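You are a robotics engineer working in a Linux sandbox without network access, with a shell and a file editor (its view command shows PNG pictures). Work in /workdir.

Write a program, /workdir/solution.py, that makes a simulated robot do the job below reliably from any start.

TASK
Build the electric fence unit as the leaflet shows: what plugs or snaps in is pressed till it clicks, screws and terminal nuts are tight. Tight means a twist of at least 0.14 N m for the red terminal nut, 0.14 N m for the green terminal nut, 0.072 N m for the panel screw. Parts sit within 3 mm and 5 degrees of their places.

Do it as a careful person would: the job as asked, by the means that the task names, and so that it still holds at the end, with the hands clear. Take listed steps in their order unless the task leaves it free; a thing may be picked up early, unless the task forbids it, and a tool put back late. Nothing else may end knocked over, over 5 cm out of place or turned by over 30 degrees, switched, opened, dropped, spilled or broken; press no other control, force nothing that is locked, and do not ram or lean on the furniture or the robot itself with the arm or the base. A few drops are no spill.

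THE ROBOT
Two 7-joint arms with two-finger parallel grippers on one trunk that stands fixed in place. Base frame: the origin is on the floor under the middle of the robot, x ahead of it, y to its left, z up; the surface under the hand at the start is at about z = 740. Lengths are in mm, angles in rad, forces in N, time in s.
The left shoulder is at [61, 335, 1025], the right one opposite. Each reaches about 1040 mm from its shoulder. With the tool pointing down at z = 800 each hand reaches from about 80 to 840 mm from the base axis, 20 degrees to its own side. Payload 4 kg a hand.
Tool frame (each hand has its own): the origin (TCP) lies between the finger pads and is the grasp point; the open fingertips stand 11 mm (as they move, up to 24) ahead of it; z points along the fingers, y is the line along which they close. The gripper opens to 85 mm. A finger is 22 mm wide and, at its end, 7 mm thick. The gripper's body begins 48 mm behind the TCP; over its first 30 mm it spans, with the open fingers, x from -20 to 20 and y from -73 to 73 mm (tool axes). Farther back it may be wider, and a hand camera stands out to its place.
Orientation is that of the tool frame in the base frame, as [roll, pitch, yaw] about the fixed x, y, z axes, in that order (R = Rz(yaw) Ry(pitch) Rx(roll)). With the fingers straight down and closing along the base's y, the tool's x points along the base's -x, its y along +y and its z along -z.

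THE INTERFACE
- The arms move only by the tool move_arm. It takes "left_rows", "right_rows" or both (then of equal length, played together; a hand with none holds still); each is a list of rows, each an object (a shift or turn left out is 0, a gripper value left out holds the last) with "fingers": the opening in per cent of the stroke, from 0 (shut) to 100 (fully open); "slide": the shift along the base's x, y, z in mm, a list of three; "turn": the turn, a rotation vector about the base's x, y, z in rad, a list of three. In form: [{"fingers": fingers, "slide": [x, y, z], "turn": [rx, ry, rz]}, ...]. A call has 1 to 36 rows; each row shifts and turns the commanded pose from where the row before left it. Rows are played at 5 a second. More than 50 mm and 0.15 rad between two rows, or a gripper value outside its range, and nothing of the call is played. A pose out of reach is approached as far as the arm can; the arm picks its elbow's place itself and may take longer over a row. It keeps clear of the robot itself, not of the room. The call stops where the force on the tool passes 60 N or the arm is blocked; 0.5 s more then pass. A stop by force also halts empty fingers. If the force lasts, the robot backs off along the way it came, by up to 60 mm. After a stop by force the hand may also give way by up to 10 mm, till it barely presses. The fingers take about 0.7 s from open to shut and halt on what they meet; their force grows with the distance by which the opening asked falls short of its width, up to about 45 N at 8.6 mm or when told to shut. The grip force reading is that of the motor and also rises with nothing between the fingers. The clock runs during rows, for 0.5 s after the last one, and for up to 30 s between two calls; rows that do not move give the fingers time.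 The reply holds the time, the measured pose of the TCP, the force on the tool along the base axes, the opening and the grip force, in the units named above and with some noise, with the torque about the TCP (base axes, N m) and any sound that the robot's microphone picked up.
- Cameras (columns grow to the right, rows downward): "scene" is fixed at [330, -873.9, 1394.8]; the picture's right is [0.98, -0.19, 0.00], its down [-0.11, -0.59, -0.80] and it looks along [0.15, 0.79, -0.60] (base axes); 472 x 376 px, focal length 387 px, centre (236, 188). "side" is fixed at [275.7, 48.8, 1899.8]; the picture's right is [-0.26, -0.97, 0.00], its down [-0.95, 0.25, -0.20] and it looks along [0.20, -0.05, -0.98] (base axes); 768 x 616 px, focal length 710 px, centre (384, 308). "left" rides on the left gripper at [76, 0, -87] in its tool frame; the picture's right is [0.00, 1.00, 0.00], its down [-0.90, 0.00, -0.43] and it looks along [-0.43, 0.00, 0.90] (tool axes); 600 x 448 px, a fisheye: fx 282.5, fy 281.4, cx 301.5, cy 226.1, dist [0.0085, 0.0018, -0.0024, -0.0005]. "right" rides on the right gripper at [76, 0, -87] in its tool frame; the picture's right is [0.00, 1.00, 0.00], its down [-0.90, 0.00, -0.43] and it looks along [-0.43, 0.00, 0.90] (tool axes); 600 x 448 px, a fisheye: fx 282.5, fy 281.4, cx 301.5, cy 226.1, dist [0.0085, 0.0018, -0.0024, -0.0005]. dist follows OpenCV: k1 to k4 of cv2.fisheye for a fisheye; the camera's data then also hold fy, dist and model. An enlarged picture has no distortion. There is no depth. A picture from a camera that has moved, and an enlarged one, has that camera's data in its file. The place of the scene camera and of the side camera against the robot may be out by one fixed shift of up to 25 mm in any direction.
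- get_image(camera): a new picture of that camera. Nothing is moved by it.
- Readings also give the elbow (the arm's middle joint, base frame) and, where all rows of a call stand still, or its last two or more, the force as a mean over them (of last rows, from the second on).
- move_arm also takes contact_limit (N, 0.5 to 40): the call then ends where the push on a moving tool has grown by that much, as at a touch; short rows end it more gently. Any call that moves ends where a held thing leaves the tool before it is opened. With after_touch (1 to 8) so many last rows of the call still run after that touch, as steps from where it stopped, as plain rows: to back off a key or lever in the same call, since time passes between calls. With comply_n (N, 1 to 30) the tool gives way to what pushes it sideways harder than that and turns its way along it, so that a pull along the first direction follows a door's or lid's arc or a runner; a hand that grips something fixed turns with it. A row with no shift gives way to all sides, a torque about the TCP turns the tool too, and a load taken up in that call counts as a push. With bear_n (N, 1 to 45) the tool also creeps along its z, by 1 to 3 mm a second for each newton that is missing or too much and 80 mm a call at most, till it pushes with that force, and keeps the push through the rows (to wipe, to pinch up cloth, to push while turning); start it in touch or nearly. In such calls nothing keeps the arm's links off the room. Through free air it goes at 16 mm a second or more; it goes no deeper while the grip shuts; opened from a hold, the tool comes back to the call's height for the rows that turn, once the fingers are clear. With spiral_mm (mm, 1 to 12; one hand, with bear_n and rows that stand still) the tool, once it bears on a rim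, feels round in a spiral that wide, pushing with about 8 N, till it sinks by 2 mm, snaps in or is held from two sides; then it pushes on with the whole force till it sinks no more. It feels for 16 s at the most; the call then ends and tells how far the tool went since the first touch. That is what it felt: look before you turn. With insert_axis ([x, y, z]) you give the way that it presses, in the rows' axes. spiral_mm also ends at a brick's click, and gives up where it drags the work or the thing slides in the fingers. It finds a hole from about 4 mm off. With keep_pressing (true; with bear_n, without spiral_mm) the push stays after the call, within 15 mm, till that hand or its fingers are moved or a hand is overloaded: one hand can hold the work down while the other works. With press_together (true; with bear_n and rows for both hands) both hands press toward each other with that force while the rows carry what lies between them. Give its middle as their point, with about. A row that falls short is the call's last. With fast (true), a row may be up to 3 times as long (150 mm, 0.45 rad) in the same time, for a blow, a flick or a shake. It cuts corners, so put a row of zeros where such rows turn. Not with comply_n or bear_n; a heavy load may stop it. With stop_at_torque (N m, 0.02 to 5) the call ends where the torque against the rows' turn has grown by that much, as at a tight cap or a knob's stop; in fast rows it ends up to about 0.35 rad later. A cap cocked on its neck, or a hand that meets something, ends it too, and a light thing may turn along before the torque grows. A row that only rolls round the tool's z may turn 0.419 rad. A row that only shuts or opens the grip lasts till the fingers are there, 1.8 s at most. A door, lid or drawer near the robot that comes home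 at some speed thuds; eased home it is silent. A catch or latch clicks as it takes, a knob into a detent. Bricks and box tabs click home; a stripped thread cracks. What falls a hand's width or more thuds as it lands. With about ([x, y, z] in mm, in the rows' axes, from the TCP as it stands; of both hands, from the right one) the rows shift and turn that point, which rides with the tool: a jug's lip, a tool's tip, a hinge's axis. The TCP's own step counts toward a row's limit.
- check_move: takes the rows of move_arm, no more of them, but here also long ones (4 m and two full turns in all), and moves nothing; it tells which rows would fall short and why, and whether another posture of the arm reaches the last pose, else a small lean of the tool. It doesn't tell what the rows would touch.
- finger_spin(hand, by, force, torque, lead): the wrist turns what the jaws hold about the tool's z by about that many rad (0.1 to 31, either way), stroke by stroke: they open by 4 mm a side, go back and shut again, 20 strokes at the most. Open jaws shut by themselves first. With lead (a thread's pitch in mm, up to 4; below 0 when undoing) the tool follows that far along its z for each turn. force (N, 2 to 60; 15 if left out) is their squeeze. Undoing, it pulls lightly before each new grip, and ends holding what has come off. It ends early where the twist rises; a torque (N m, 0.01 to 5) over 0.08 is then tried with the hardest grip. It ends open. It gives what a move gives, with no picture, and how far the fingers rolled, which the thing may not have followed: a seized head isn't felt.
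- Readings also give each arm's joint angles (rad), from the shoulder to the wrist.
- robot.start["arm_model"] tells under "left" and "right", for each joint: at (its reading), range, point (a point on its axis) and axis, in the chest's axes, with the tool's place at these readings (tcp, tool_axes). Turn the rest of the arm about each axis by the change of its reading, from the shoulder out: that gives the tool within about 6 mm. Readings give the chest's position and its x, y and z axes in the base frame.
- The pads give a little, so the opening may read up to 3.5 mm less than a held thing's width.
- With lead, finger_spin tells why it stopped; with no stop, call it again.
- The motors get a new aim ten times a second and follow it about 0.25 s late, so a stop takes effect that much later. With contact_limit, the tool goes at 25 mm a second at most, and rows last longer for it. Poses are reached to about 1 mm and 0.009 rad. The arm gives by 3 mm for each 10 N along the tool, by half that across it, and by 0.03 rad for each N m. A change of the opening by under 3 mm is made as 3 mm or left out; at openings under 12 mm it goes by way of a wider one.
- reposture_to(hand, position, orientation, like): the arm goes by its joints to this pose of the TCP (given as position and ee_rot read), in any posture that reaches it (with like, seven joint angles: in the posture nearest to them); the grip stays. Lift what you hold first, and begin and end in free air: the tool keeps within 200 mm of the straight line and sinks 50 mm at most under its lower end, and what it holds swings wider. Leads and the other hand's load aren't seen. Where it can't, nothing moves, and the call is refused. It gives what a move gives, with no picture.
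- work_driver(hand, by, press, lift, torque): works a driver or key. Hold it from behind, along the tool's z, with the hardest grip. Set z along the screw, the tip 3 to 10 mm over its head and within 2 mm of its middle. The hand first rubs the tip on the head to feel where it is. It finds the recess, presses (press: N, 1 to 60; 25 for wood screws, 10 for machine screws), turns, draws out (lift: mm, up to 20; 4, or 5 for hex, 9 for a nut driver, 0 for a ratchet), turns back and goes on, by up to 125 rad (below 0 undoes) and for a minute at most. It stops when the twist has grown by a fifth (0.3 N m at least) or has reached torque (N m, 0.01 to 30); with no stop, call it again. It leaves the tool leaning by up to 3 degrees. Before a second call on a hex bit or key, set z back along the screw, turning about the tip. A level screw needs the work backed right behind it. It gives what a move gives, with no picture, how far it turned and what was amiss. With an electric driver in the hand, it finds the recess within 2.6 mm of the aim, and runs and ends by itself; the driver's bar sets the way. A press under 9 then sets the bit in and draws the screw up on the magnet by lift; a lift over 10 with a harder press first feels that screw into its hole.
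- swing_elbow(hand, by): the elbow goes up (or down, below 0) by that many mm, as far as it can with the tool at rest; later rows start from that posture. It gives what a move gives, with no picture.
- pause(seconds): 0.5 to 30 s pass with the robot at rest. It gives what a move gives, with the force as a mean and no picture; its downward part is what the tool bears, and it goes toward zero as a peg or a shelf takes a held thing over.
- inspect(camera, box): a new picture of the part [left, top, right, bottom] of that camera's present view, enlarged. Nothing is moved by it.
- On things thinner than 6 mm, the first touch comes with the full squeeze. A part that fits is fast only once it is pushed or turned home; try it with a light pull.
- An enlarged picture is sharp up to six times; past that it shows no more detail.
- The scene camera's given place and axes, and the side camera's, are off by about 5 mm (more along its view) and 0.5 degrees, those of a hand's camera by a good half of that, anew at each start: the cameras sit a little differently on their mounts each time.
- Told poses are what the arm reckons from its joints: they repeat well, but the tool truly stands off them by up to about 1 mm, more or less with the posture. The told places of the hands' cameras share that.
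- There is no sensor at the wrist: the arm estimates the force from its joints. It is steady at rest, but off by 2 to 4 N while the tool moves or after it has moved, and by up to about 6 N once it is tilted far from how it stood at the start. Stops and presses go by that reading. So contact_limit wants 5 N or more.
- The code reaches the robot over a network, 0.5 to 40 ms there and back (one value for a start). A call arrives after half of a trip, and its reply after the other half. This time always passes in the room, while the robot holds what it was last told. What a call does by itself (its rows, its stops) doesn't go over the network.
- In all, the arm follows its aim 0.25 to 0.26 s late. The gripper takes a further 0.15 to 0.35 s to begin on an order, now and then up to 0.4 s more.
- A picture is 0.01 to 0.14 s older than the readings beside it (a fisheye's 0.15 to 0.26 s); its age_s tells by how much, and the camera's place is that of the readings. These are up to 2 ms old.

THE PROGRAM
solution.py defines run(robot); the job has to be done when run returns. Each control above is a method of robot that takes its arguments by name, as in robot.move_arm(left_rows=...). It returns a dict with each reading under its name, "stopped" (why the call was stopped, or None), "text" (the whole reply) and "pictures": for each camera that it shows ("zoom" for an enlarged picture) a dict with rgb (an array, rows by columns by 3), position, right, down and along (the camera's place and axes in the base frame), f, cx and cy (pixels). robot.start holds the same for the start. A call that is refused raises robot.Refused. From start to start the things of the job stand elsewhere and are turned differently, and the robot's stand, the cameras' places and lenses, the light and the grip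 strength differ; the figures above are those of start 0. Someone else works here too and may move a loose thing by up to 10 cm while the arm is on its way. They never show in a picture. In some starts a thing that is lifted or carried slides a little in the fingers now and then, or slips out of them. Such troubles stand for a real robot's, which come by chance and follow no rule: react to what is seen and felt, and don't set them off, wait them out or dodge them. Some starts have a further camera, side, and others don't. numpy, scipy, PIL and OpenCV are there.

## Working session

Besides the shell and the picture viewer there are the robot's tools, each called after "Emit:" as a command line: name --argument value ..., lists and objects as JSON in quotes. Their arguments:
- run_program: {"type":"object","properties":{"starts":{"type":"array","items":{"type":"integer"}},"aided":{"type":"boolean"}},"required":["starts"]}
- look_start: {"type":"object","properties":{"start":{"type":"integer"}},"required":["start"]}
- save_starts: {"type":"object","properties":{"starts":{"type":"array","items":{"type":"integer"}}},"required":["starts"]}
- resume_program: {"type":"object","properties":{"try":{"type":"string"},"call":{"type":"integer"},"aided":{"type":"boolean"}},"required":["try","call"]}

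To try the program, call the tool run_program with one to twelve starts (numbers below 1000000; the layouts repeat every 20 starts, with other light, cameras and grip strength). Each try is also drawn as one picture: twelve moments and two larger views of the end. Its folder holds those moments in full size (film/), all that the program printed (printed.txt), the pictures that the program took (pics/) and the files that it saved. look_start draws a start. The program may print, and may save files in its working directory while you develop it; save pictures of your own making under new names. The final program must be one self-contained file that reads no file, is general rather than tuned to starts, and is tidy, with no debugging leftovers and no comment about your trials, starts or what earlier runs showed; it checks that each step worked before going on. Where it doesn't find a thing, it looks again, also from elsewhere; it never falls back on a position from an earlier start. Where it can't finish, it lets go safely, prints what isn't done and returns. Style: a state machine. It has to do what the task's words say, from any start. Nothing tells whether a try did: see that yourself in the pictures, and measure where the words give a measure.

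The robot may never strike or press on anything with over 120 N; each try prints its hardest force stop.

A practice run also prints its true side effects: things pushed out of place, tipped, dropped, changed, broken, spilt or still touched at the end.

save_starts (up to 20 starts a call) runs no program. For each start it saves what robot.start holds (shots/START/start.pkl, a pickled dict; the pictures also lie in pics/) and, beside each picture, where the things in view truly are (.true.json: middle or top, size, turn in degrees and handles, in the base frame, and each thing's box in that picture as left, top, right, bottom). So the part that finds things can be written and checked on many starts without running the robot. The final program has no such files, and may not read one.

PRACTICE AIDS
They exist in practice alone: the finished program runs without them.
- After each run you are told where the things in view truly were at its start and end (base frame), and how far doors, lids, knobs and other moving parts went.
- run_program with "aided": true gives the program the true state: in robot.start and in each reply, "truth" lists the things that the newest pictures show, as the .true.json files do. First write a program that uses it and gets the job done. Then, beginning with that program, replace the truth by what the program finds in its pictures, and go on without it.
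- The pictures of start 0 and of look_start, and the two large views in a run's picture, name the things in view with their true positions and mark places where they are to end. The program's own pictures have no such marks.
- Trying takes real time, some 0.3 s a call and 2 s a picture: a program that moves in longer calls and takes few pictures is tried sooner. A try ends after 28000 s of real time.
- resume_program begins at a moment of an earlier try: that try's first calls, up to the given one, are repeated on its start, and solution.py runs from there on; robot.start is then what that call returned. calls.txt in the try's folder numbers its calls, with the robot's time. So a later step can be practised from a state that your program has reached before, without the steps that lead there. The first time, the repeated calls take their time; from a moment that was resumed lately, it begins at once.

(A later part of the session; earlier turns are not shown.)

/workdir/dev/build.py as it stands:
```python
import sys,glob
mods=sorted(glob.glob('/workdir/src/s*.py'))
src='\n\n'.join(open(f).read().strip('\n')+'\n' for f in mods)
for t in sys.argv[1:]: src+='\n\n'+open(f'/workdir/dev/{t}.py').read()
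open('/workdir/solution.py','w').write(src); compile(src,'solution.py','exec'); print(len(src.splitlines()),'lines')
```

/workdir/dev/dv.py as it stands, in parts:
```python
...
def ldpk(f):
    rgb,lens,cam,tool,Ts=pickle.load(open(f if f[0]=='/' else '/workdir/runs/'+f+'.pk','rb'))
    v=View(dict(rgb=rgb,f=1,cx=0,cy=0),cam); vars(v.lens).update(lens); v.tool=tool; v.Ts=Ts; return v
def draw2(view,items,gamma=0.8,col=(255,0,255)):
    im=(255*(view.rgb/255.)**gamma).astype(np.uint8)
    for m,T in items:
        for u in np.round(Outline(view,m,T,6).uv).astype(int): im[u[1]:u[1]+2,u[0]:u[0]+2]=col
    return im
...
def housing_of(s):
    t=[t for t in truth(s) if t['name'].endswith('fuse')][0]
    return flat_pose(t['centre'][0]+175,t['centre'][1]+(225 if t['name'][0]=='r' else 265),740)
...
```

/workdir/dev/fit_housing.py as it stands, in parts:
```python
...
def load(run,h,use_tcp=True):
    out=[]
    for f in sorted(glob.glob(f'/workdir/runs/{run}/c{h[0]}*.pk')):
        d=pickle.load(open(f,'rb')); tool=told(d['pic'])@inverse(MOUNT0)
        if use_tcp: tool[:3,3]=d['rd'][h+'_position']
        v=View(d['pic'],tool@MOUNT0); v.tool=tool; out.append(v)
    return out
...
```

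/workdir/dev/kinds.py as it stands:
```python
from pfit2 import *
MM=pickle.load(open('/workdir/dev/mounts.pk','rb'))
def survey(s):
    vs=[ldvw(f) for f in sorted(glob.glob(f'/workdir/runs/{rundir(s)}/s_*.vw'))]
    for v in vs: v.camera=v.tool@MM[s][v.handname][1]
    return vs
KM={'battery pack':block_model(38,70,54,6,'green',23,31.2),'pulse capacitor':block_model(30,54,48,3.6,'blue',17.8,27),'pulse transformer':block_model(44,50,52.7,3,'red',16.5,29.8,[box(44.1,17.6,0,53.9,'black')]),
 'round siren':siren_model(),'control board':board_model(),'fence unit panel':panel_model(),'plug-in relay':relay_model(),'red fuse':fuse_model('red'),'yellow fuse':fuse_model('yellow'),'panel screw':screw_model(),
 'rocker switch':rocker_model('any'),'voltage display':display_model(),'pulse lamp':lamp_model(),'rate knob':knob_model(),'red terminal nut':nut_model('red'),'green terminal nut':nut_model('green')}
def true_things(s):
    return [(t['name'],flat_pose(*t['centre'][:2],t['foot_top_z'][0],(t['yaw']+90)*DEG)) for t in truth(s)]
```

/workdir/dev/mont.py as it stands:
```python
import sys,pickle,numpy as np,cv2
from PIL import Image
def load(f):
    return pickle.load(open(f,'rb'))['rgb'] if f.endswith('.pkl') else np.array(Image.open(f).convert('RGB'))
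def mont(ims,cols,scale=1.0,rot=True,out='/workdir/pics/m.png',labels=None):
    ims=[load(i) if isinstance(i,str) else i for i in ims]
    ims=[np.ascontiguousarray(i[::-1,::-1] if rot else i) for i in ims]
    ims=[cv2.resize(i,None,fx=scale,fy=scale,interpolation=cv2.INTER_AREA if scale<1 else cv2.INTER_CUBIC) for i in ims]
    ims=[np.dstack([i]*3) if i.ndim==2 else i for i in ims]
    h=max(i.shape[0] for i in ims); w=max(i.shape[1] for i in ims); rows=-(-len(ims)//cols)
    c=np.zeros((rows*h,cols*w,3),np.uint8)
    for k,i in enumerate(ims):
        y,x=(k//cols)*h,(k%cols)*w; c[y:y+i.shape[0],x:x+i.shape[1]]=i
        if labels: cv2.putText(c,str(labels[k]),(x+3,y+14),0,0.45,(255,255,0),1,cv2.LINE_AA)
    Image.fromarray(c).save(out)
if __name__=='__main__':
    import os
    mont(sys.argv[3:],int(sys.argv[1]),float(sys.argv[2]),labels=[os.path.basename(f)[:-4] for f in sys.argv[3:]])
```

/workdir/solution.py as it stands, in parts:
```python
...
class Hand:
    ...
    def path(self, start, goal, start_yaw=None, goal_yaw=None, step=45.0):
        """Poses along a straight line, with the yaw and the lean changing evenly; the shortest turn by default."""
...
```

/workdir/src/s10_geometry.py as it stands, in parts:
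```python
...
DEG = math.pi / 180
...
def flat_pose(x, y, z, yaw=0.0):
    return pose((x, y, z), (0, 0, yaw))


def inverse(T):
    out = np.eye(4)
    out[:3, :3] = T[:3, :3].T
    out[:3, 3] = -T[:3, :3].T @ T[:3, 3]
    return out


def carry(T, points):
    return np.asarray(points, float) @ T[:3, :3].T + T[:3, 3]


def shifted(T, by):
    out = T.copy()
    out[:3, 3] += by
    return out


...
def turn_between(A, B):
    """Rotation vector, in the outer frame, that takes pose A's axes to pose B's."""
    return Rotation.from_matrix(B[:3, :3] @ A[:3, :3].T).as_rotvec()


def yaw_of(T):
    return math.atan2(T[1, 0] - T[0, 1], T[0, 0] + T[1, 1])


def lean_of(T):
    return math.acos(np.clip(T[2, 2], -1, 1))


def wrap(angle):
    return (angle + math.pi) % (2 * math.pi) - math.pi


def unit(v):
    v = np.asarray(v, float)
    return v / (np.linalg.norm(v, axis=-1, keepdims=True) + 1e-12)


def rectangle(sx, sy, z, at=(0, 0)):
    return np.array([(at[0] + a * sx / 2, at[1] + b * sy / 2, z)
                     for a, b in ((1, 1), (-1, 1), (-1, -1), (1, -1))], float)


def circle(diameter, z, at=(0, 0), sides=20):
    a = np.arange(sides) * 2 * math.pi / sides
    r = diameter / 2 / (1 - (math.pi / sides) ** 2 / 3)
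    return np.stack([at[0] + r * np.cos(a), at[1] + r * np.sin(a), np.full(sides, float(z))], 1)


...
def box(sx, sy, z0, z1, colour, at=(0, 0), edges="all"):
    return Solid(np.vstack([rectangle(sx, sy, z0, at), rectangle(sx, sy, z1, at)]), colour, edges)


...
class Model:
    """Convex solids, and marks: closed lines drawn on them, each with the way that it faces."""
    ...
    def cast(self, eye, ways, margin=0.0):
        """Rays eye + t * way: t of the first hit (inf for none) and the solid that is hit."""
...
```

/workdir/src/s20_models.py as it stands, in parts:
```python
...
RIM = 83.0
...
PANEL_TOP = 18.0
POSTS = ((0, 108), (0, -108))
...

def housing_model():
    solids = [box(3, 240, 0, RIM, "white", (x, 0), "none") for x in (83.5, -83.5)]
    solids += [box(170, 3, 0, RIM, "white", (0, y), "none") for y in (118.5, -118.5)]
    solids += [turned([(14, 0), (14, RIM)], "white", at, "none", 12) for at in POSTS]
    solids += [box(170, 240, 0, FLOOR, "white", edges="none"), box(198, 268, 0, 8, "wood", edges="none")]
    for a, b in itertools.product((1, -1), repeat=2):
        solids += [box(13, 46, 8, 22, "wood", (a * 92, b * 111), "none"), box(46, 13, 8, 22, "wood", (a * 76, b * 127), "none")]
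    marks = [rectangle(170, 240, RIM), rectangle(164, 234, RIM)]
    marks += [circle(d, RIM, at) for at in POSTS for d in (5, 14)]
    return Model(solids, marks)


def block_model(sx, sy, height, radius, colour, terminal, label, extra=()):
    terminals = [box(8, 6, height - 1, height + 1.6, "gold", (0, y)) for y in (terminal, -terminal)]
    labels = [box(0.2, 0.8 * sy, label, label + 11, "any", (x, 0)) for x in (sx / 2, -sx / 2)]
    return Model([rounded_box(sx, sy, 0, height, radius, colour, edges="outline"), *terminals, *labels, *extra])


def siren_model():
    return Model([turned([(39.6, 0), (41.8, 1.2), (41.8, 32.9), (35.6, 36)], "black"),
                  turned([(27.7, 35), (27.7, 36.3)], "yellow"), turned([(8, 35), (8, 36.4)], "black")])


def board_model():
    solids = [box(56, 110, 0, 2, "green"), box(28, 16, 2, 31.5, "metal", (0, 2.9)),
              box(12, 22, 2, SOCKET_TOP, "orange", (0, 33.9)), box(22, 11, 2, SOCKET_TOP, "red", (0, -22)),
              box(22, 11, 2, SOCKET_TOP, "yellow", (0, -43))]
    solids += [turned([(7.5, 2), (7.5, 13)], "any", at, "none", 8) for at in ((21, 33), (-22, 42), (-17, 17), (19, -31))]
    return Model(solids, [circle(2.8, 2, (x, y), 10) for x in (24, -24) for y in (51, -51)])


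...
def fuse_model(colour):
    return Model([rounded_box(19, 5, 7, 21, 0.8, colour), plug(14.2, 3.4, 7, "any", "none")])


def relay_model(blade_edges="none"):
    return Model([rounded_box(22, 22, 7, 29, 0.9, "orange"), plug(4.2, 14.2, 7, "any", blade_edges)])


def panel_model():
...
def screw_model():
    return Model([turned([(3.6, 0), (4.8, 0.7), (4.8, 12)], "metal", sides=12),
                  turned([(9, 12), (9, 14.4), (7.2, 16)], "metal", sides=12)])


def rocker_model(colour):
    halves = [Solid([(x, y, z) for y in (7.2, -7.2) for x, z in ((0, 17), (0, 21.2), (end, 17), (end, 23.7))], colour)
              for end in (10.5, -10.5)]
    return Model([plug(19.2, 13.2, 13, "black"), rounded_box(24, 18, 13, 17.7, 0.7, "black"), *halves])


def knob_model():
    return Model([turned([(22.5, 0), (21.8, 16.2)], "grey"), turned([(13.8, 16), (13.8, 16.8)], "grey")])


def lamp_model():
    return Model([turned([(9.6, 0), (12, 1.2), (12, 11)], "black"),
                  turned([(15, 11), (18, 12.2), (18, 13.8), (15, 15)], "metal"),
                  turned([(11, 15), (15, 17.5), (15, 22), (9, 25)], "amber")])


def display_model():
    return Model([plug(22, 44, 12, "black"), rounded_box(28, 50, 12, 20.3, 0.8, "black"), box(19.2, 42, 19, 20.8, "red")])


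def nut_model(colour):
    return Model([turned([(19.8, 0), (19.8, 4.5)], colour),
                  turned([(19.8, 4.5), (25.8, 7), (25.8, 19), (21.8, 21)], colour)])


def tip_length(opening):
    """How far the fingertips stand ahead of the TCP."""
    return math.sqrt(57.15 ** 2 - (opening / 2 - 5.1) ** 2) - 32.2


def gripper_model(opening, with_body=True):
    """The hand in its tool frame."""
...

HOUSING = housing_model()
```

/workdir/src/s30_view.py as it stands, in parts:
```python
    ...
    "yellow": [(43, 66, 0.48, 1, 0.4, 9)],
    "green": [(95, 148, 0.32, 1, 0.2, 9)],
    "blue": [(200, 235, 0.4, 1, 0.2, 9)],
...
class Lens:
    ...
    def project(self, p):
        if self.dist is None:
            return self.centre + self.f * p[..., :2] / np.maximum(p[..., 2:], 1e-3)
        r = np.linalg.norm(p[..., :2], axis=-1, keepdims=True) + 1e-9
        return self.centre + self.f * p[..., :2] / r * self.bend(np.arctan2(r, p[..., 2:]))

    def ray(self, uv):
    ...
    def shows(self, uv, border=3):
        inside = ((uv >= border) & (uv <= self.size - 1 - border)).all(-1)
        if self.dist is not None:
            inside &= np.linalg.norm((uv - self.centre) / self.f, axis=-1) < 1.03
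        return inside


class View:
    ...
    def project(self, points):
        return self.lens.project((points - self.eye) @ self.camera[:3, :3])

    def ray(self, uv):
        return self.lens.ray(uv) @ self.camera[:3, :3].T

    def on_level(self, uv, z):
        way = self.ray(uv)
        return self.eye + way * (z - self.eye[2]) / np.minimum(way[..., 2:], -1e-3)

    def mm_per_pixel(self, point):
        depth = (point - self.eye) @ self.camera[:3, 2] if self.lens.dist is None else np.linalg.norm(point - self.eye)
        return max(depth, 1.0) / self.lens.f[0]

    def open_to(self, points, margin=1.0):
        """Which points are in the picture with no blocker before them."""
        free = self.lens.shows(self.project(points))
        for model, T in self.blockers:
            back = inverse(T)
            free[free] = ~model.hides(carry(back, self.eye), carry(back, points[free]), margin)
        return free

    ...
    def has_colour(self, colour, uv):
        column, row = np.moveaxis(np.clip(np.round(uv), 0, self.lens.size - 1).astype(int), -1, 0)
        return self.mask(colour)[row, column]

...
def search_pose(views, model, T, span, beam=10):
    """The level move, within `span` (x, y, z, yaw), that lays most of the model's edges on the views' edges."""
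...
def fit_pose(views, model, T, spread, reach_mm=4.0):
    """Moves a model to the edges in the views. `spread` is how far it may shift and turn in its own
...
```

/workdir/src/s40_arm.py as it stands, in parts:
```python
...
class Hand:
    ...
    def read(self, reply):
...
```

View /workdir/pics/m.png

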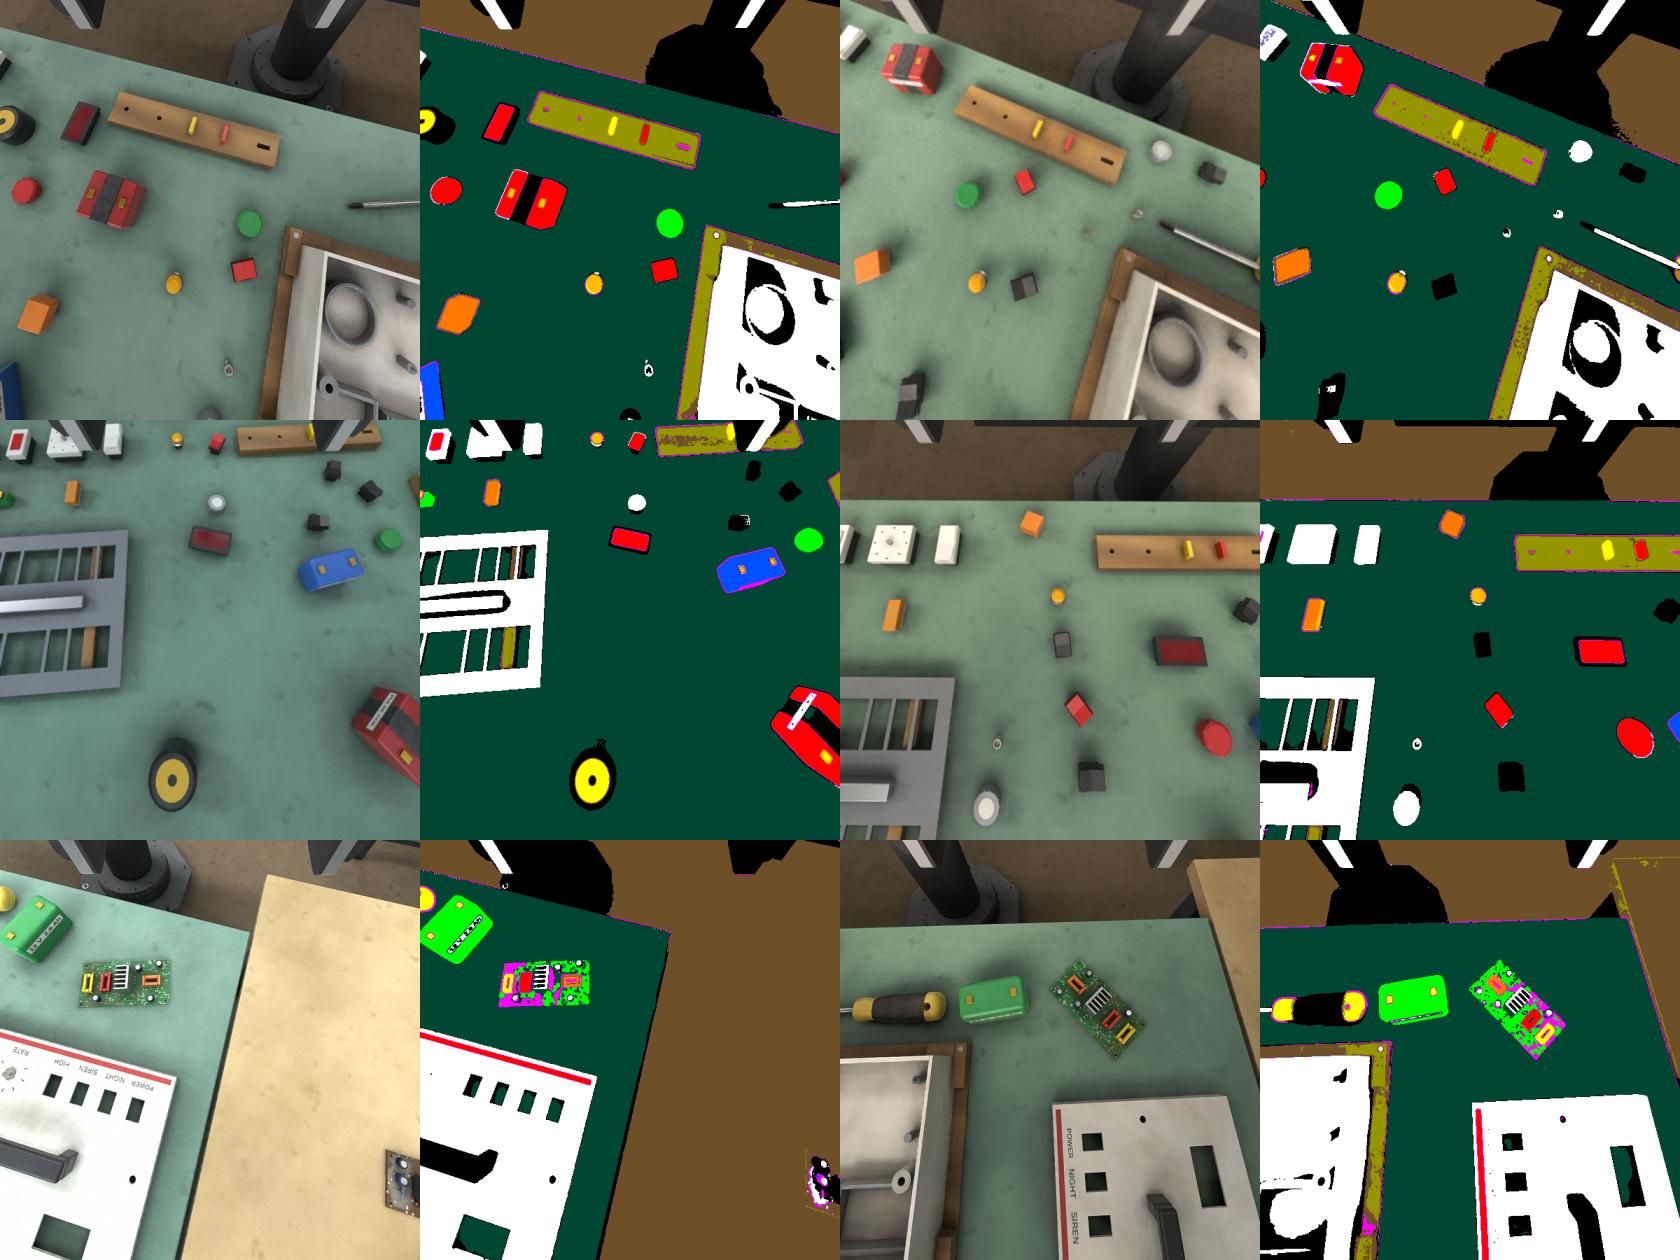

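```bash
cd /workdir; sed -i 's/"green": \[(95, 148, 0.32, 1, 0.2, 9)\]/"green": [(75, 148, 0.32, 1, 0.2, 9)]/' src/s30_view.py
cat > src/s25_kit.py <<'EOF'
class Grip:
    """A way to hold a part: the heading of the closing line (None: any), the width between the pads,
    and the heights over the part's foot that the fingertips may have, the best first."""

    def __init__(self, heading, width, tips, at=(0, 0)):
        self.heading, self.width, self.tips, self.at = heading, width, tips, at


class Kind:
    """A kind of part. `symmetry` is how often it looks the same in a full turn; 0 for a round one."""

    def __init__(self, name, model, symmetry, grips, count=1):
        self.name, self.model, self.symmetry, self.grips, self.count = name, model, symmetry, grips, count
        self.colours = sorted({solid.colour for solid in model.solids} - {"any"})
        self.size = model.high - model.low


X, Y = 0.0, math.pi / 2
TRANSFORMER = Kind("transformer", block_model(44, 50, 52.7, 3, "red", 16.5, 29.8, [box(44.1, 17.6, 0, 53.9, "black")]), 2,
                   [Grip(X, 44, (35,)), Grip(Y, 50, (35,))])
CAPACITOR = Kind("capacitor", block_model(30, 54, 48, 3.6, "blue", 17.8, 27), 2, [Grip(X, 30, (30, 34)), Grip(Y, 54, (30, 34))])
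BATTERY = Kind("battery", block_model(38, 70, 54, 6, "green", 23, 31.2), 2, [Grip(X, 38, (33,)), Grip(Y, 70, (33,))])
BOARD = Kind("board", board_model(), 1, [Grip(X, 28, (17, 20), (0, 2.9))])
SIREN = Kind("siren", siren_model(), 0, [Grip(None, 41.5, (22, 25, 27))])
RELAY = Kind("relay", relay_model(), 4, [Grip(X, 22, (15, 19))])
RED_FUSE = Kind("red fuse", fuse_model("red"), 2, [Grip(X, 19, (11, 14))])
YELLOW_FUSE = Kind("yellow fuse", fuse_model("yellow"), 2, [Grip(X, 19, (11, 14))])
PANEL = Kind("panel", panel_model(), 1, [Grip(X, 16, (34,))])
SCREW = Kind("screw", screw_model(), 0, [Grip(None, 9, (11.5,))], 2)
RED_ROCKER = Kind("red rocker", rocker_model("red"), 2, [Grip(X, 24, (14,)), Grip(Y, 18, (14,))])
BLACK_ROCKER = Kind("black rocker", rocker_model("black"), 2, [Grip(X, 24, (14,)), Grip(Y, 18, (14,))], 3)
KNOB = Kind("knob", knob_model(), 0, [Grip(None, 22, (5, 9))])
LAMP = Kind("lamp", lamp_model(), 0, [Grip(None, 15, (16,))])
DISPLAY = Kind("display", display_model(), 2, [Grip(X, 28, (13,)), Grip(Y, 50, (13,))])
RED_NUT = Kind("red nut", nut_model("red"), 0, [Grip(None, 25.6, (8, 12))])
GREEN_NUT = Kind("green nut", nut_model("green"), 0, [Grip(None, 25.6, (8, 12))])
SMALL_KINDS = (TRANSFORMER, CAPACITOR, BATTERY, BOARD, SIREN, RELAY, RED_FUSE, YELLOW_FUSE, SCREW,
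               RED_ROCKER, BLACK_ROCKER, KNOB, LAMP, DISPLAY, RED_NUT, GREEN_NUT)
EOF
cat > src/s50_find.py <<'EOF'
# ----------------------------------------------------------------------------
# Finding things in pictures
# ----------------------------------------------------------------------------

TABLE = 740.0
RACK_SLOT = 9.0
ON_TABLE = (3, 3, 0.7, 0.004, 0.004, 0.15)


def ground_mask(view):
    return view.mask("table") | view.mask("wood")


def render(view, model, T, samples=22):
    """A grid of pixel places round a model, and the solid that each one shows (-1 for none)."""
    uv = view.project(carry(T, model.corners))
    step = (uv.max(0) - uv.min(0)).max() / samples
    grid = np.stack(np.meshgrid(*(np.arange(a - 3.5 * step, b + 4 * step, step) for a, b in zip(uv.min(0), uv.max(0)))), -1)
    back = inverse(T)
    depth, solid = model.cast(carry(back, view.eye), view.ray(grid.reshape(-1, 2)) @ back[:3, :3].T)
    return grid, np.where(np.isfinite(depth), solid, -1).reshape(grid.shape[:2])


def agreement(view, model, grid, solid):
    """0 to 1: how far a rendered model has its colours in the picture, with bare ground round it."""
    matches, weights = [], []
    colours = np.array([s.colour for s in model.solids] + ["any"])[solid]
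    for colour in set(colours.ravel()) - {"any"}:
        matches.append(view.has_colour(colour, grid[colours == colour]).mean())
        weights.append(math.sqrt((colours == colour).sum()))
    inside = (solid >= 0).astype(np.uint8)
    ring = grid[cv2.dilate(inside, np.ones((7, 7))) > cv2.dilate(inside, np.ones((3, 3)))]
    bare = (view.has_colour("table", ring) | view.has_colour("wood", ring)).mean()
    return np.average(matches, weights=weights) * (0.2 + 0.8 * bare) if matches else 0.0


def clear_views(views, model, T, most=3):
    """The views that show the model best: unhidden, near and from above."""
    corners = carry(T, model.corners[::max(len(model.corners) // 24, 1)])
    centre = carry(T, model.middle)
    rated = [(view.open_to(corners).mean(), view) for view in views]
    best = max([share for share, _ in rated] + [0.5])
    shown = [view for share, view in rated if share >= best - 0.15]
    return sorted(shown, key=lambda view: view.mm_per_pixel(centre) / unit(view.eye - centre)[2])[:most]


def examine(views, kind, T, slack=4.0):
    """Fits a part that lies about at T. Gives its pose and a score from 0 to 1."""
    views = clear_views(views, kind.model, T)
    if not views:
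        return T, 0.0
    spin = 0 if kind.symmetry == 0 and lean_of(T) < 0.1 else 0.2
    T, _ = search_pose(views, kind.model, T, (slack, slack, 0, spin))
    T, share = fit_pose(views, kind.model, T, np.multiply(ON_TABLE, (1, 1, 1, 1, 1, spin > 0)), 1.0)
    colour = np.mean([agreement(view, kind.model, *render(view, kind.model, T)) for view in views])
    return T, colour * math.sqrt(share)


def blobs(view):
    """The separate things on the ground: for each its middle in pixels, its area and its pixels."""
    mask = cv2.morphologyEx((~ground_mask(view)).astype(np.uint8), cv2.MORPH_OPEN, np.ones((3, 3)))
    mask = cv2.morphologyEx(mask, cv2.MORPH_CLOSE, np.ones((3, 3)))
    count, labels, stats, middles = cv2.connectedComponentsWithStats(mask)
    for k in range(1, count):
        x, y, width, height, area = stats[k]
        if area >= 20 and view.lens.shows(np.array([(x, y), (x + width, y + height)]), 1).all():
            yield middles[k], area, np.argwhere(labels[y:y + height, x:x + width] == k)[:, ::-1] + (x, y)


def guess_pose(view, kind, middle, rests):
    """The resting pose of a part that best explains a blob, and how well it does."""
    best = (0.0, None)
    for rest in rests:
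        symmetry = kind.symmetry if lean_of(rest) < 0.1 else 1
        for yaw in np.arange(0, 2 * math.pi / symmetry - 0.01, math.pi / 8) if symmetry else (0,):
            T = flat_pose(0, 0, 0, yaw) @ rest
            centre = carry(T, kind.model.middle)
            T = shifted(T, view.on_level(middle, centre[2]) - centre)
            grid, solid = render(view, kind.model, T, 14)
            off = middle - grid[solid >= 0].mean(0)
            score = agreement(view, kind.model, grid + off, solid)
            if score > best[0]:
                best = (score, shifted(T, view.on_level(middle + off, centre[2]) - view.on_level(middle, centre[2])))
    return best


def standing(kind):
    return [flat_pose(0, 0, TABLE + (RACK_SLOT if kind in (RED_FUSE, YELLOW_FUSE) else 0))]


def sightings(views, kinds, rests=standing):
    """(score, kind, pose) for all that looks like one of the kinds, the best first."""
    leads = []
    for view in views:
        for middle, area, pixels in blobs(view):
            place = view.on_level(middle, TABLE + 15)
            area = area * view.mm_per_pixel(place) ** 2
            for kind in kinds:
                small, medium, large = np.sort(kind.size)
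                if 0.3 * small * medium < area < 2.4 * medium * large:
                    if np.any([view.has_colour(colour, pixels) for colour in kind.colours], 0).mean() > 0.5:
                        leads.append((view.ray(middle)[2], place, view, kind, middle))
    found, tried = [], []
    for _, place, view, kind, middle in sorted(leads, key=lambda lead: lead[0]):
        earlier = [score for other, at, score in tried if other is kind and np.linalg.norm(at - place) < 20]
        if len(earlier) >= 3 or max(earlier, default=0) > 0.65:
            continue
        score, T = guess_pose(view, kind, middle, rests(kind))
        if score > 0.4:
            T, score = examine(views, kind, T)
            found.append((score, kind, T))
        tried.append((kind, place, score))
    return sorted(found, key=lambda sighting: -sighting[0])


def white_rectangles(views, size, z, most=4):
    """Poses, on the table, of the places that look like a white rectangle of this size at height z."""
    cell = 4.0
    points = np.stack(np.meshgrid(np.arange(100, 1100, cell), np.arange(-800, 800, cell), [z], indexing="ij"), -1)[:, :, 0]
    white, seen = np.zeros((2, *points.shape[:2]), np.float32)
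    for view in views:
        shown = view.open_to(points.reshape(-1, 3)).reshape(seen.shape)
        white[shown] += view.has_colour("metal", view.project(points[shown])) - 0.5
        seen += shown
    white /= np.maximum(seen, 1)
    a, b = np.meshgrid(*[np.arange(-45, 46) * cell] * 2, indexing="ij")
    yaws = np.arange(0, math.pi, math.pi / 24)
    response = []
    for yaw in yaws:
        out = np.maximum(np.abs(a * math.cos(yaw) + b * math.sin(yaw)) - size[0] / 2,
                         np.abs(b * math.cos(yaw) - a * math.sin(yaw)) - size[1] / 2)
        inner, outer = out < 0, (out >= 0) & (out < 24)
        response.append(cv2.filter2D(white, -1, inner / inner.sum() - outer / outer.sum()))
    response = np.array(response)
    for _ in range(most):
        k, i, j = np.unravel_index(response.argmax(), response.shape)
        yield flat_pose(*points[i, j, :2], TABLE, yaws[k])
        response[:, max(i - 15, 0):i + 15, max(j - 15, 0):j + 15] = -1


def find_white_box(views, model, size, z):
    """The pose of the housing or the panel, and the share of its edges that shows there."""
    best = (None, 0.0)
    for guess in white_rectangles(views, size, TABLE + z):
        for T in (guess, guess @ flat_pose(0, 0, 0, math.pi)):
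            chosen = clear_views(views, model, T)
            if chosen:
                T, _ = search_pose(chosen, model, T, (20, 20, 0, 0.15))
                best = max(best, fit_pose(chosen, model, T, (4, 4, 4, 0.01, 0.01, 0.02), 3.0), key=lambda fit: fit[1])
    return best
EOF
python3 - <<'EOF'
s=open('/workdir/src/s20_models.py').read()
s=s.replace("def housing_model():","def housing_model(with_inside=False):")
s=s.replace('''    marks += [circle(d, RIM, at) for at in POSTS for d in (5, 14)]
''','''    marks += [circle(d, RIM, at) for at in POSTS for d in (5, 14)]
    if with_inside:
        marks += [rectangle(sx, sy, 22, (40.5, y)) for sx, sy, y in ((52, 58, -72), (38, 62, -4), (46, 78, 66))]
        marks += [circle(d, 22.6, (-40, -68)) for d in (43.3, 49.5)]
''')
s=s.replace('''

HOUSING = housing_model()''','''

HOUSING = housing_model()
RACK = Model([box(42, 216, 0, 16, "wood")])''')
open('/workdir/src/s20_models.py','w').write(s)
EOF
cat > dev/tfind.py <<'EOF'
from kinds import *
import time
NAMES={'battery pack':'battery','pulse capacitor':'capacitor','pulse transformer':'transformer','round siren':'siren','control board':'board','fence unit panel':'panel','plug-in relay':'relay','panel screw':'screw','rocker switch':'rocker','voltage display':'display','pulse lamp':'lamp','rate knob':'knob'}
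def err(s,name,T,sym):
    c=[(np.linalg.norm(U[:2,3]-T[:2,3]),U) for n,U in true_things(s) if name.endswith(NAMES.get(n,n))]
    if not c: return ''
    d,U=min(c,key=lambda c:c[0]); a=wrap((yaw_of(T)-yaw_of(U))*sym)/max(sym,1)/DEG
    return '' if d<2 and abs(a)<3 else f'!{d:.0f}mm,{a:.0f}deg'
if __name__=='__main__':
  for s in map(int,sys.argv[1:]):
    vs=survey(s); t=time.time()
    H,sh=find_white_box([v for v in vs[6:]],housing_model(True),(170,240),RIM); print(s,'housing',H[:3,3]-housing_of(s)[:3,3],round(yaw_of(H)/DEG,1),round(sh,2),round(time.time()-t,1),end=' ')
    for v in vs: v.blockers.append((HOUSING,H))
    P,sh=find_white_box(vs,PANEL.model,(178,248),PANEL_TOP); print('panel',err(s,'panel',P,1),round(sh,2),round(time.time()-t,1))
    for v in vs: v.blockers.append((PANEL.model,P))
    f=sightings(vs,SMALL_KINDS); acc=[]; rej=[]
    for sc,k,T in f:
        if any(np.linalg.norm(T[:2,3]-U[:2,3])<max(12,min(k2.size[:2])/2) for _,k2,U in acc):
            b=[a for a in acc if np.linalg.norm(T[:2,3]-a[2][:2,3])<max(12,min(a[1].size[:2])/2)][0]
            if b[1] is not k and sc>b[0]-.2: rej.append(f'{k.name} {sc:.2f} on {b[1].name} {b[0]:.2f}')
            continue
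        if sum(k2 is k for _,k2,_ in acc)>=k.count:
            if sc>.3: rej.append(f'{k.name} {sc:.2f} at {(T-H)[:2,3].round()}')
            continue
        acc.append((sc,k,T))
    print('  ',len(acc),round(time.time()-t,1),'s',', '.join(f'{k.name} {sc:.2f}{err(s,k.name,T,k.symmetry)}' for sc,k,T in acc if sc<.65 or err(s,k.name,T,k.symmetry)),'| rej',rej)
    pickle.dump((H,P,[(k.name,T) for _,k,T in acc]),open(f'/workdir/dev/found{s}.pk','wb'))
EOF
cd dev; python3 tfind.py 20 21 22
```

```text
20 housing [1.23 1.   0.61] -0.6 0.74 1.2 panel  0.92 3.3
   19 5.9 s screw 0.74!277mm,0deg, display 0.62, lamp 0.62, board 0.50 | rej ['yellow fuse 0.38 at [-174.   22.]', 'yellow fuse 0.35 at [-174.   25.]', 'black rocker 0.34 at [-30. 653.]', 'yellow fuse 0.33 at [-155.  115.]']
21 housing [0.47 0.93 1.64] -0.1 0.76 1.5 panel  0.9 3.6
   19 6.4 s screw 0.65, screw 0.64, siren 0.61, board 0.57, red rocker 0.54, lamp 0.49 | rej ['red nut 0.44 on red rocker 0.54', 'red nut 0.43 on red rocker 0.54', 'red nut 0.43 on red rocker 0.54']
22 housing [ 0.01 -1.61 -0.26] -0.0 0.54 1.4 panel  0.93 3.4
   19 5.9 s red rocker 0.65, lamp 0.59, board 0.49 | rej []
```

```bash
cd /workdir/dev; python3 tfind.py 23 24 25 26 > /tmp/o1 & python3 tfind.py 27 28 29 30 > /tmp/o2; wait; cat /tmp/o1 /tmp/o2
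```

```text
23 housing [ 0.49 -0.45  0.2 ] 0.1 0.87 2.4 panel  0.93 5.5
   19 8.5 s lamp 0.61, board 0.47 | rej []
24 housing [0.75 0.31 0.28] 0.2 0.77 2.2 panel  0.82 5.6
   19 8.9 s red rocker 0.62, screw 0.61!2mm,0deg, knob 0.61, lamp 0.52, board 0.44 | rej ['yellow fuse 0.34 at [-181.   81.]']
25 housing [ 1.59  0.23 -0.82] -0.2 0.77 1.8 panel  0.88 3.6
   19 8.0 s red rocker 0.62, lamp 0.55, board 0.48 | rej []
26 housing [ 2.07 -1.03  0.66] 1.3 0.56 2.9 panel  0.7 5.4
   19 7.7 s screw 0.68!271mm,0deg, lamp 0.63, screw 0.63, board 0.42 | rej []
27 housing [ 1.48 -0.04  0.45] -0.1 0.76 2.5 panel  0.94 5.6
   18 8.1 s screw 0.75!230mm,0deg, red rocker 0.64, knob 0.64, relay 0.50, lamp 0.46 | rej ['yellow fuse 0.32 at [-147.   18.]', 'yellow fuse 0.31 at [-166.   99.]']
28 housing [0.52 0.55 1.4 ] 0.1 0.9 1.9 panel  0.84 4.8
   19 7.3 s siren 0.62, screw 0.62, screw 0.61, lamp 0.54, board 0.54 | rej ['yellow fuse 0.30 at [-217.  134.]']
29 housing [-0.54 -0.48  0.79] -0.1 0.71 1.8 panel  0.93 4.8
   19 7.4 s screw 0.70!232mm,0deg, red rocker 0.62, lamp 0.54, board 0.46 | rej ['yellow fuse 0.33 at [-165.  137.]']
30 housing [ 1.01  0.19 -0.19] -0.1 0.83 3.0 panel  0.92 5.9
   19 8.6 s red rocker 0.65, lamp 0.61, board 0.50 | rej ['yellow fuse 0.34 at [-144.  121.]']
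```

```bash
cd /workdir; grep -n "Ts\|def keep\|def take\|def insert" dev/x7.py | head -20; cat > /tmp/c.py <<'EOF'
import sys; sys.path.insert(0,'/workdir/dev')
from dv import *
v=ldpk('013_start0/bat_b'); print([None if t is None else np.array(t).shape for t in v.Ts]); print([(inverse(v.tool)@t)[:3,3] for t in v.Ts])
EOF
python3 /tmp/c.py; sed -n 1,60p runs/018_start0/solution.py >/dev/null; grep -n "keep(" runs/018_start0/solution.py | head
```

```text
[(4, 4)]
[array([ 0.53,  0.17, 56.71])]
```

```bash
cd /workdir; cat > /tmp/c.py <<'EOF'
import sys; sys.path.insert(0,'/workdir/dev')
from dv import *
L=[('013_start0/bat',BATTERY,38,35),('013_start0/trafo',TRANSFORMER,44,35),('013_start0/siren',SIREN,41.2,27),('013_start0/board',BOARD,28,19),('013_start0/relay',RELAY,22,17),('013_start0/rf',RED_FUSE,18.8,12),('013_start0/yf',YELLOW_FUSE,18.8,12),('013_start0/panel',PANEL,16,36),
('014_start0/knob',KNOB,22,6),('014_start0/lamp',LAMP,14.4,16),('014_start0/nut',GREEN_NUT,25.6,9),('018_start0/screw',SCREW,8.8,12.3),('018_start0/disp',DISPLAY,28,13),('018_start0/rocker',BLACK_ROCKER,24,14),('018_start0/rocker2',RED_ROCKER,24,14)]
ims=[]
for n,k,w,tip in L:
    v=ldpk(n+'_b'); T=v.Ts[0]; v.blockers=[(gripper_model(w,False),v.tool)]
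    G=inverse(v.tool)@T; z=tip+tip_length(w); G[2,3]=z; G[0,3]=0 if k is not BOARD else G[0,3]; T0=v.tool@G
    r=[]
    for sz in (0.0,5):
        T,sh=fit_pose([v],k.model,T0,(3,3,sz,.01,.01,.01 if k.symmetry else 0),2.0); Gn=inverse(v.tool)@T
        r.append(f'{Gn[:3,3]-(0,0,z)} tilt {(turn_between(G,Gn)/DEG).round(1)} {sh:.2f}')
    print(f'{k.name:13s}',*r,sep=' | '); ims.append(cv2.resize(draw2(v,[(k.model,T)]),None,fx=.55,fy=.55,interpolation=cv2.INTER_AREA))
mont(ims,5,1,rot=False)
EOF
python3 /tmp/c.py
```

```text
battery       | [ 1.28  0.71 -0.02] tilt [-0.3  0.4 -0.1] 0.56 | [ 1.99  0.09 -3.48] tilt [ 0.2 -0.5  0. ] 0.96
transformer   | [ 0.2  -0.16 -0.01] tilt [-0.  -1.1  0. ] 0.57 | [-0.27  0.07  1.75] tilt [ 0.1 -0.3  0.1] 0.99
siren         | [-0.68 -0.01 -0.  ] tilt [-0.1 -0.6  0. ] 0.87 | [-1.13  0.13  0.57] tilt [-0.3 -0.8  0. ] 0.92
board         | [3.41 0.06 0.  ] tilt [0.1 0.1 0. ] 0.87 | [3.28 0.08 0.36] tilt [-0. -0. -0.] 0.86
relay         | [ 1.07 -0.15 -0.02] tilt [0. 0. 0.] 0.98 | [ 1.18 -0.17 -0.21] tilt [0.1 0.  0. ] 0.99
red fuse      | [ 1.32 -0.01 -0.23] tilt [ 0.1 -0.4 -0.1] 0.65 | [-6.94  0.42 10.17] tilt [ 0.  -0.4 -0.1] 0.59
yellow fuse   | [ 0.44  0.07 -0.01] tilt [-0.   1.3  0. ] 0.89 | [-1.12  0.09  2.69] tilt [-0.1  2.1 -0. ] 0.99
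panel         | [ 0.65 -0.7  -0.01] tilt [ 0.9  0.5 -0.2] 0.72 | [ 0.42 -0.73 -0.4 ] tilt [ 0.9  0.4 -0.1] 0.72
knob          | [-1.96 -0.11 -0.03] tilt [ 0.3  1.5 -0. ] 0.77 | [-1.   -0.01 -1.73] tilt [ 0.   1.1 -0. ] 0.94
lamp          | [-0.69  0.01 -0.01] tilt [-0.   0.7 -0. ] 0.84 | [-1.24  0.01  1.03] tilt [-0.1  0.9 -0. ] 0.81
green nut     | [ 0.38 -0.09  0.01] tilt [-0.1  1.9  0. ] 0.86 | [ 0.4  -0.08 -0.02] tilt [-0.1  1.9  0. ] 0.87
screw         | [-0.32 -0.2  -0.01] tilt [-1.  -0.2 -0. ] 0.60 | [-3.79 -0.33  5.17] tilt [ 0.4 -0.2  0. ] 0.75
display       | [ 0.23 -0.06 -0.  ] tilt [-0.1 -0.8 -0. ] 0.86 | [ 0.72 -0.04 -0.53] tilt [-0.1 -0.4 -0. ] 0.84
black rocker  | [ 0.82 -0.36 -0.02] tilt [0.2 0.3 0.2] 0.75 | [ 1.26 -0.3  -1.07] tilt [ 0.  -1.1  0. ] 0.93
red rocker    | [-0.09 -0.39 -0.  ] tilt [0.7 0.6 0.4] 0.66 | [ 0.41 -0.22 -1.14] tilt [ 0.  -1.   0.1] 0.89
```

View /workdir/pics/m.png

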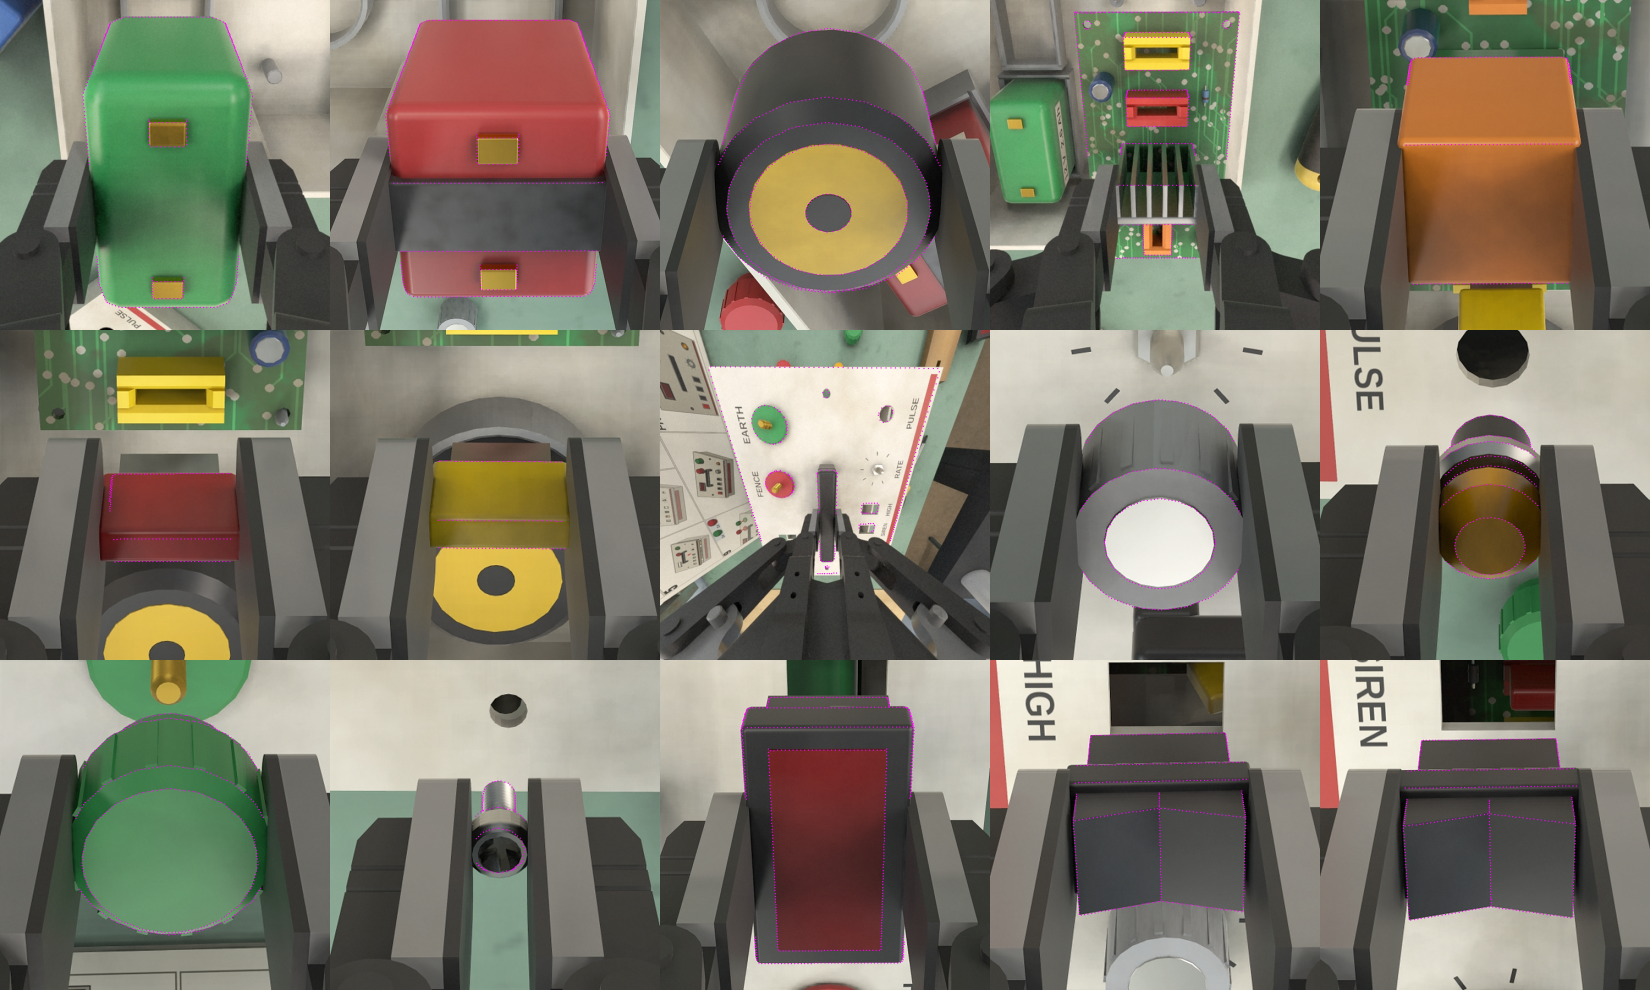

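```bash
cd /workdir
grep -n -B1 -A3 "bear_n\|finger_spin" runs/018_start0/solution.py | cut -c1-260 | head -50; grep -n "finger_spin\|rolled" runs/019_start0/printed.txt | head -3 | cut -c1-400; python3 - <<'EOF'
import pickle,numpy as np
d=pickle.load(open('/workdir/shots/0/start.pkl','rb')); print(d['arm_model']['left']['range'])
EOF
```

```text
644-    if h.position[2]-T[2,3]>depth-3 and spiral:
645:        snap(h,n+'_d',own(h,25,30)); h.play([],rest=4,bear_n=f,spiral_mm=spiral); say(h,'spiral')
646-    elif f: press(h,f)
647-    return T
648-def press(h,f,rows=8,**k):
649:    h.play([],rest=rows,bear_n=f,**k); say(h,f'bear {f}')
650-def leave(h,w):
651-    h.grip(w); h.slide(shifted(h.aim,(0,0,130)),step=30)
652-
--
667-    for k in range(3):
668:        R.read(robot.finger_spin(hand='right',by=25,force=20,torque=0.1,lead=0.8)); say(R,'spin'); print(R.reply['stopped']); R.aim=R.pose.copy(); snap(R,'screw_f%d'%k,own(R,20,28))
669-        if R.reply['stopped']: break
670-    leave(R,20); print(R.reply['right_joint angles'],R.reply['right_elbow']); elbow(R)
671-    go(R,tool_pose((641,-135,900),-0.3),opening=40); R.slide(tool_pose((641,-135,740+126),-0.3),step=8,contact_limit=8); say(R,'at nut')
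672-    for k in range(3):
673:        R.read(robot.finger_spin(hand='right',by=25,force=20,torque=0.2,lead=1.0)); say(R,'spin'); print(R.reply['stopped']); R.aim=R.pose.copy(); snap(R,'nut_f%d'%k,own(R,25,28))
674-        if R.reply['stopped']: break
675-    leave(R,40); elbow(R)
676-    m=rocker_model('black')
10:  spin 0.2 [642.8 -80.3 127.7] F [-0.9 -0.7 -0.7] M [ 0.17 -0.26  0.14] w 39.2 {'time': 1082.1, 'fingers rolled': 15.184, 'strokes': 6}
12:  spin 0.2 [643.1 -80.  125.3] F [-0.9 -0.1 -0.2] M [ 0.19 -0.22  0.19] w 38.0 {'time': 1145.3, 'fingers rolled': 12.566, 'strokes': 5}
14:  spin 0.2 [643.2 -81.4 124.9] F [-0.2 -1.4 -1.4] M [0.32 0.1  0.12] w 38.4 {'stopped': 'the twist at the wrist rose to the torque asked for', 'time': 1200.5, 'fingers rolled': 8.762, 'strokes': 5}
[[-3.05433, 3.05433], [-2.19911, 2.19911], [-3.05433, 3.05433], [0.03491, 2.53073], [-3.05433, 3.05433], [-2.04204, 2.04204], [-3.05433, 3.05433]]
```

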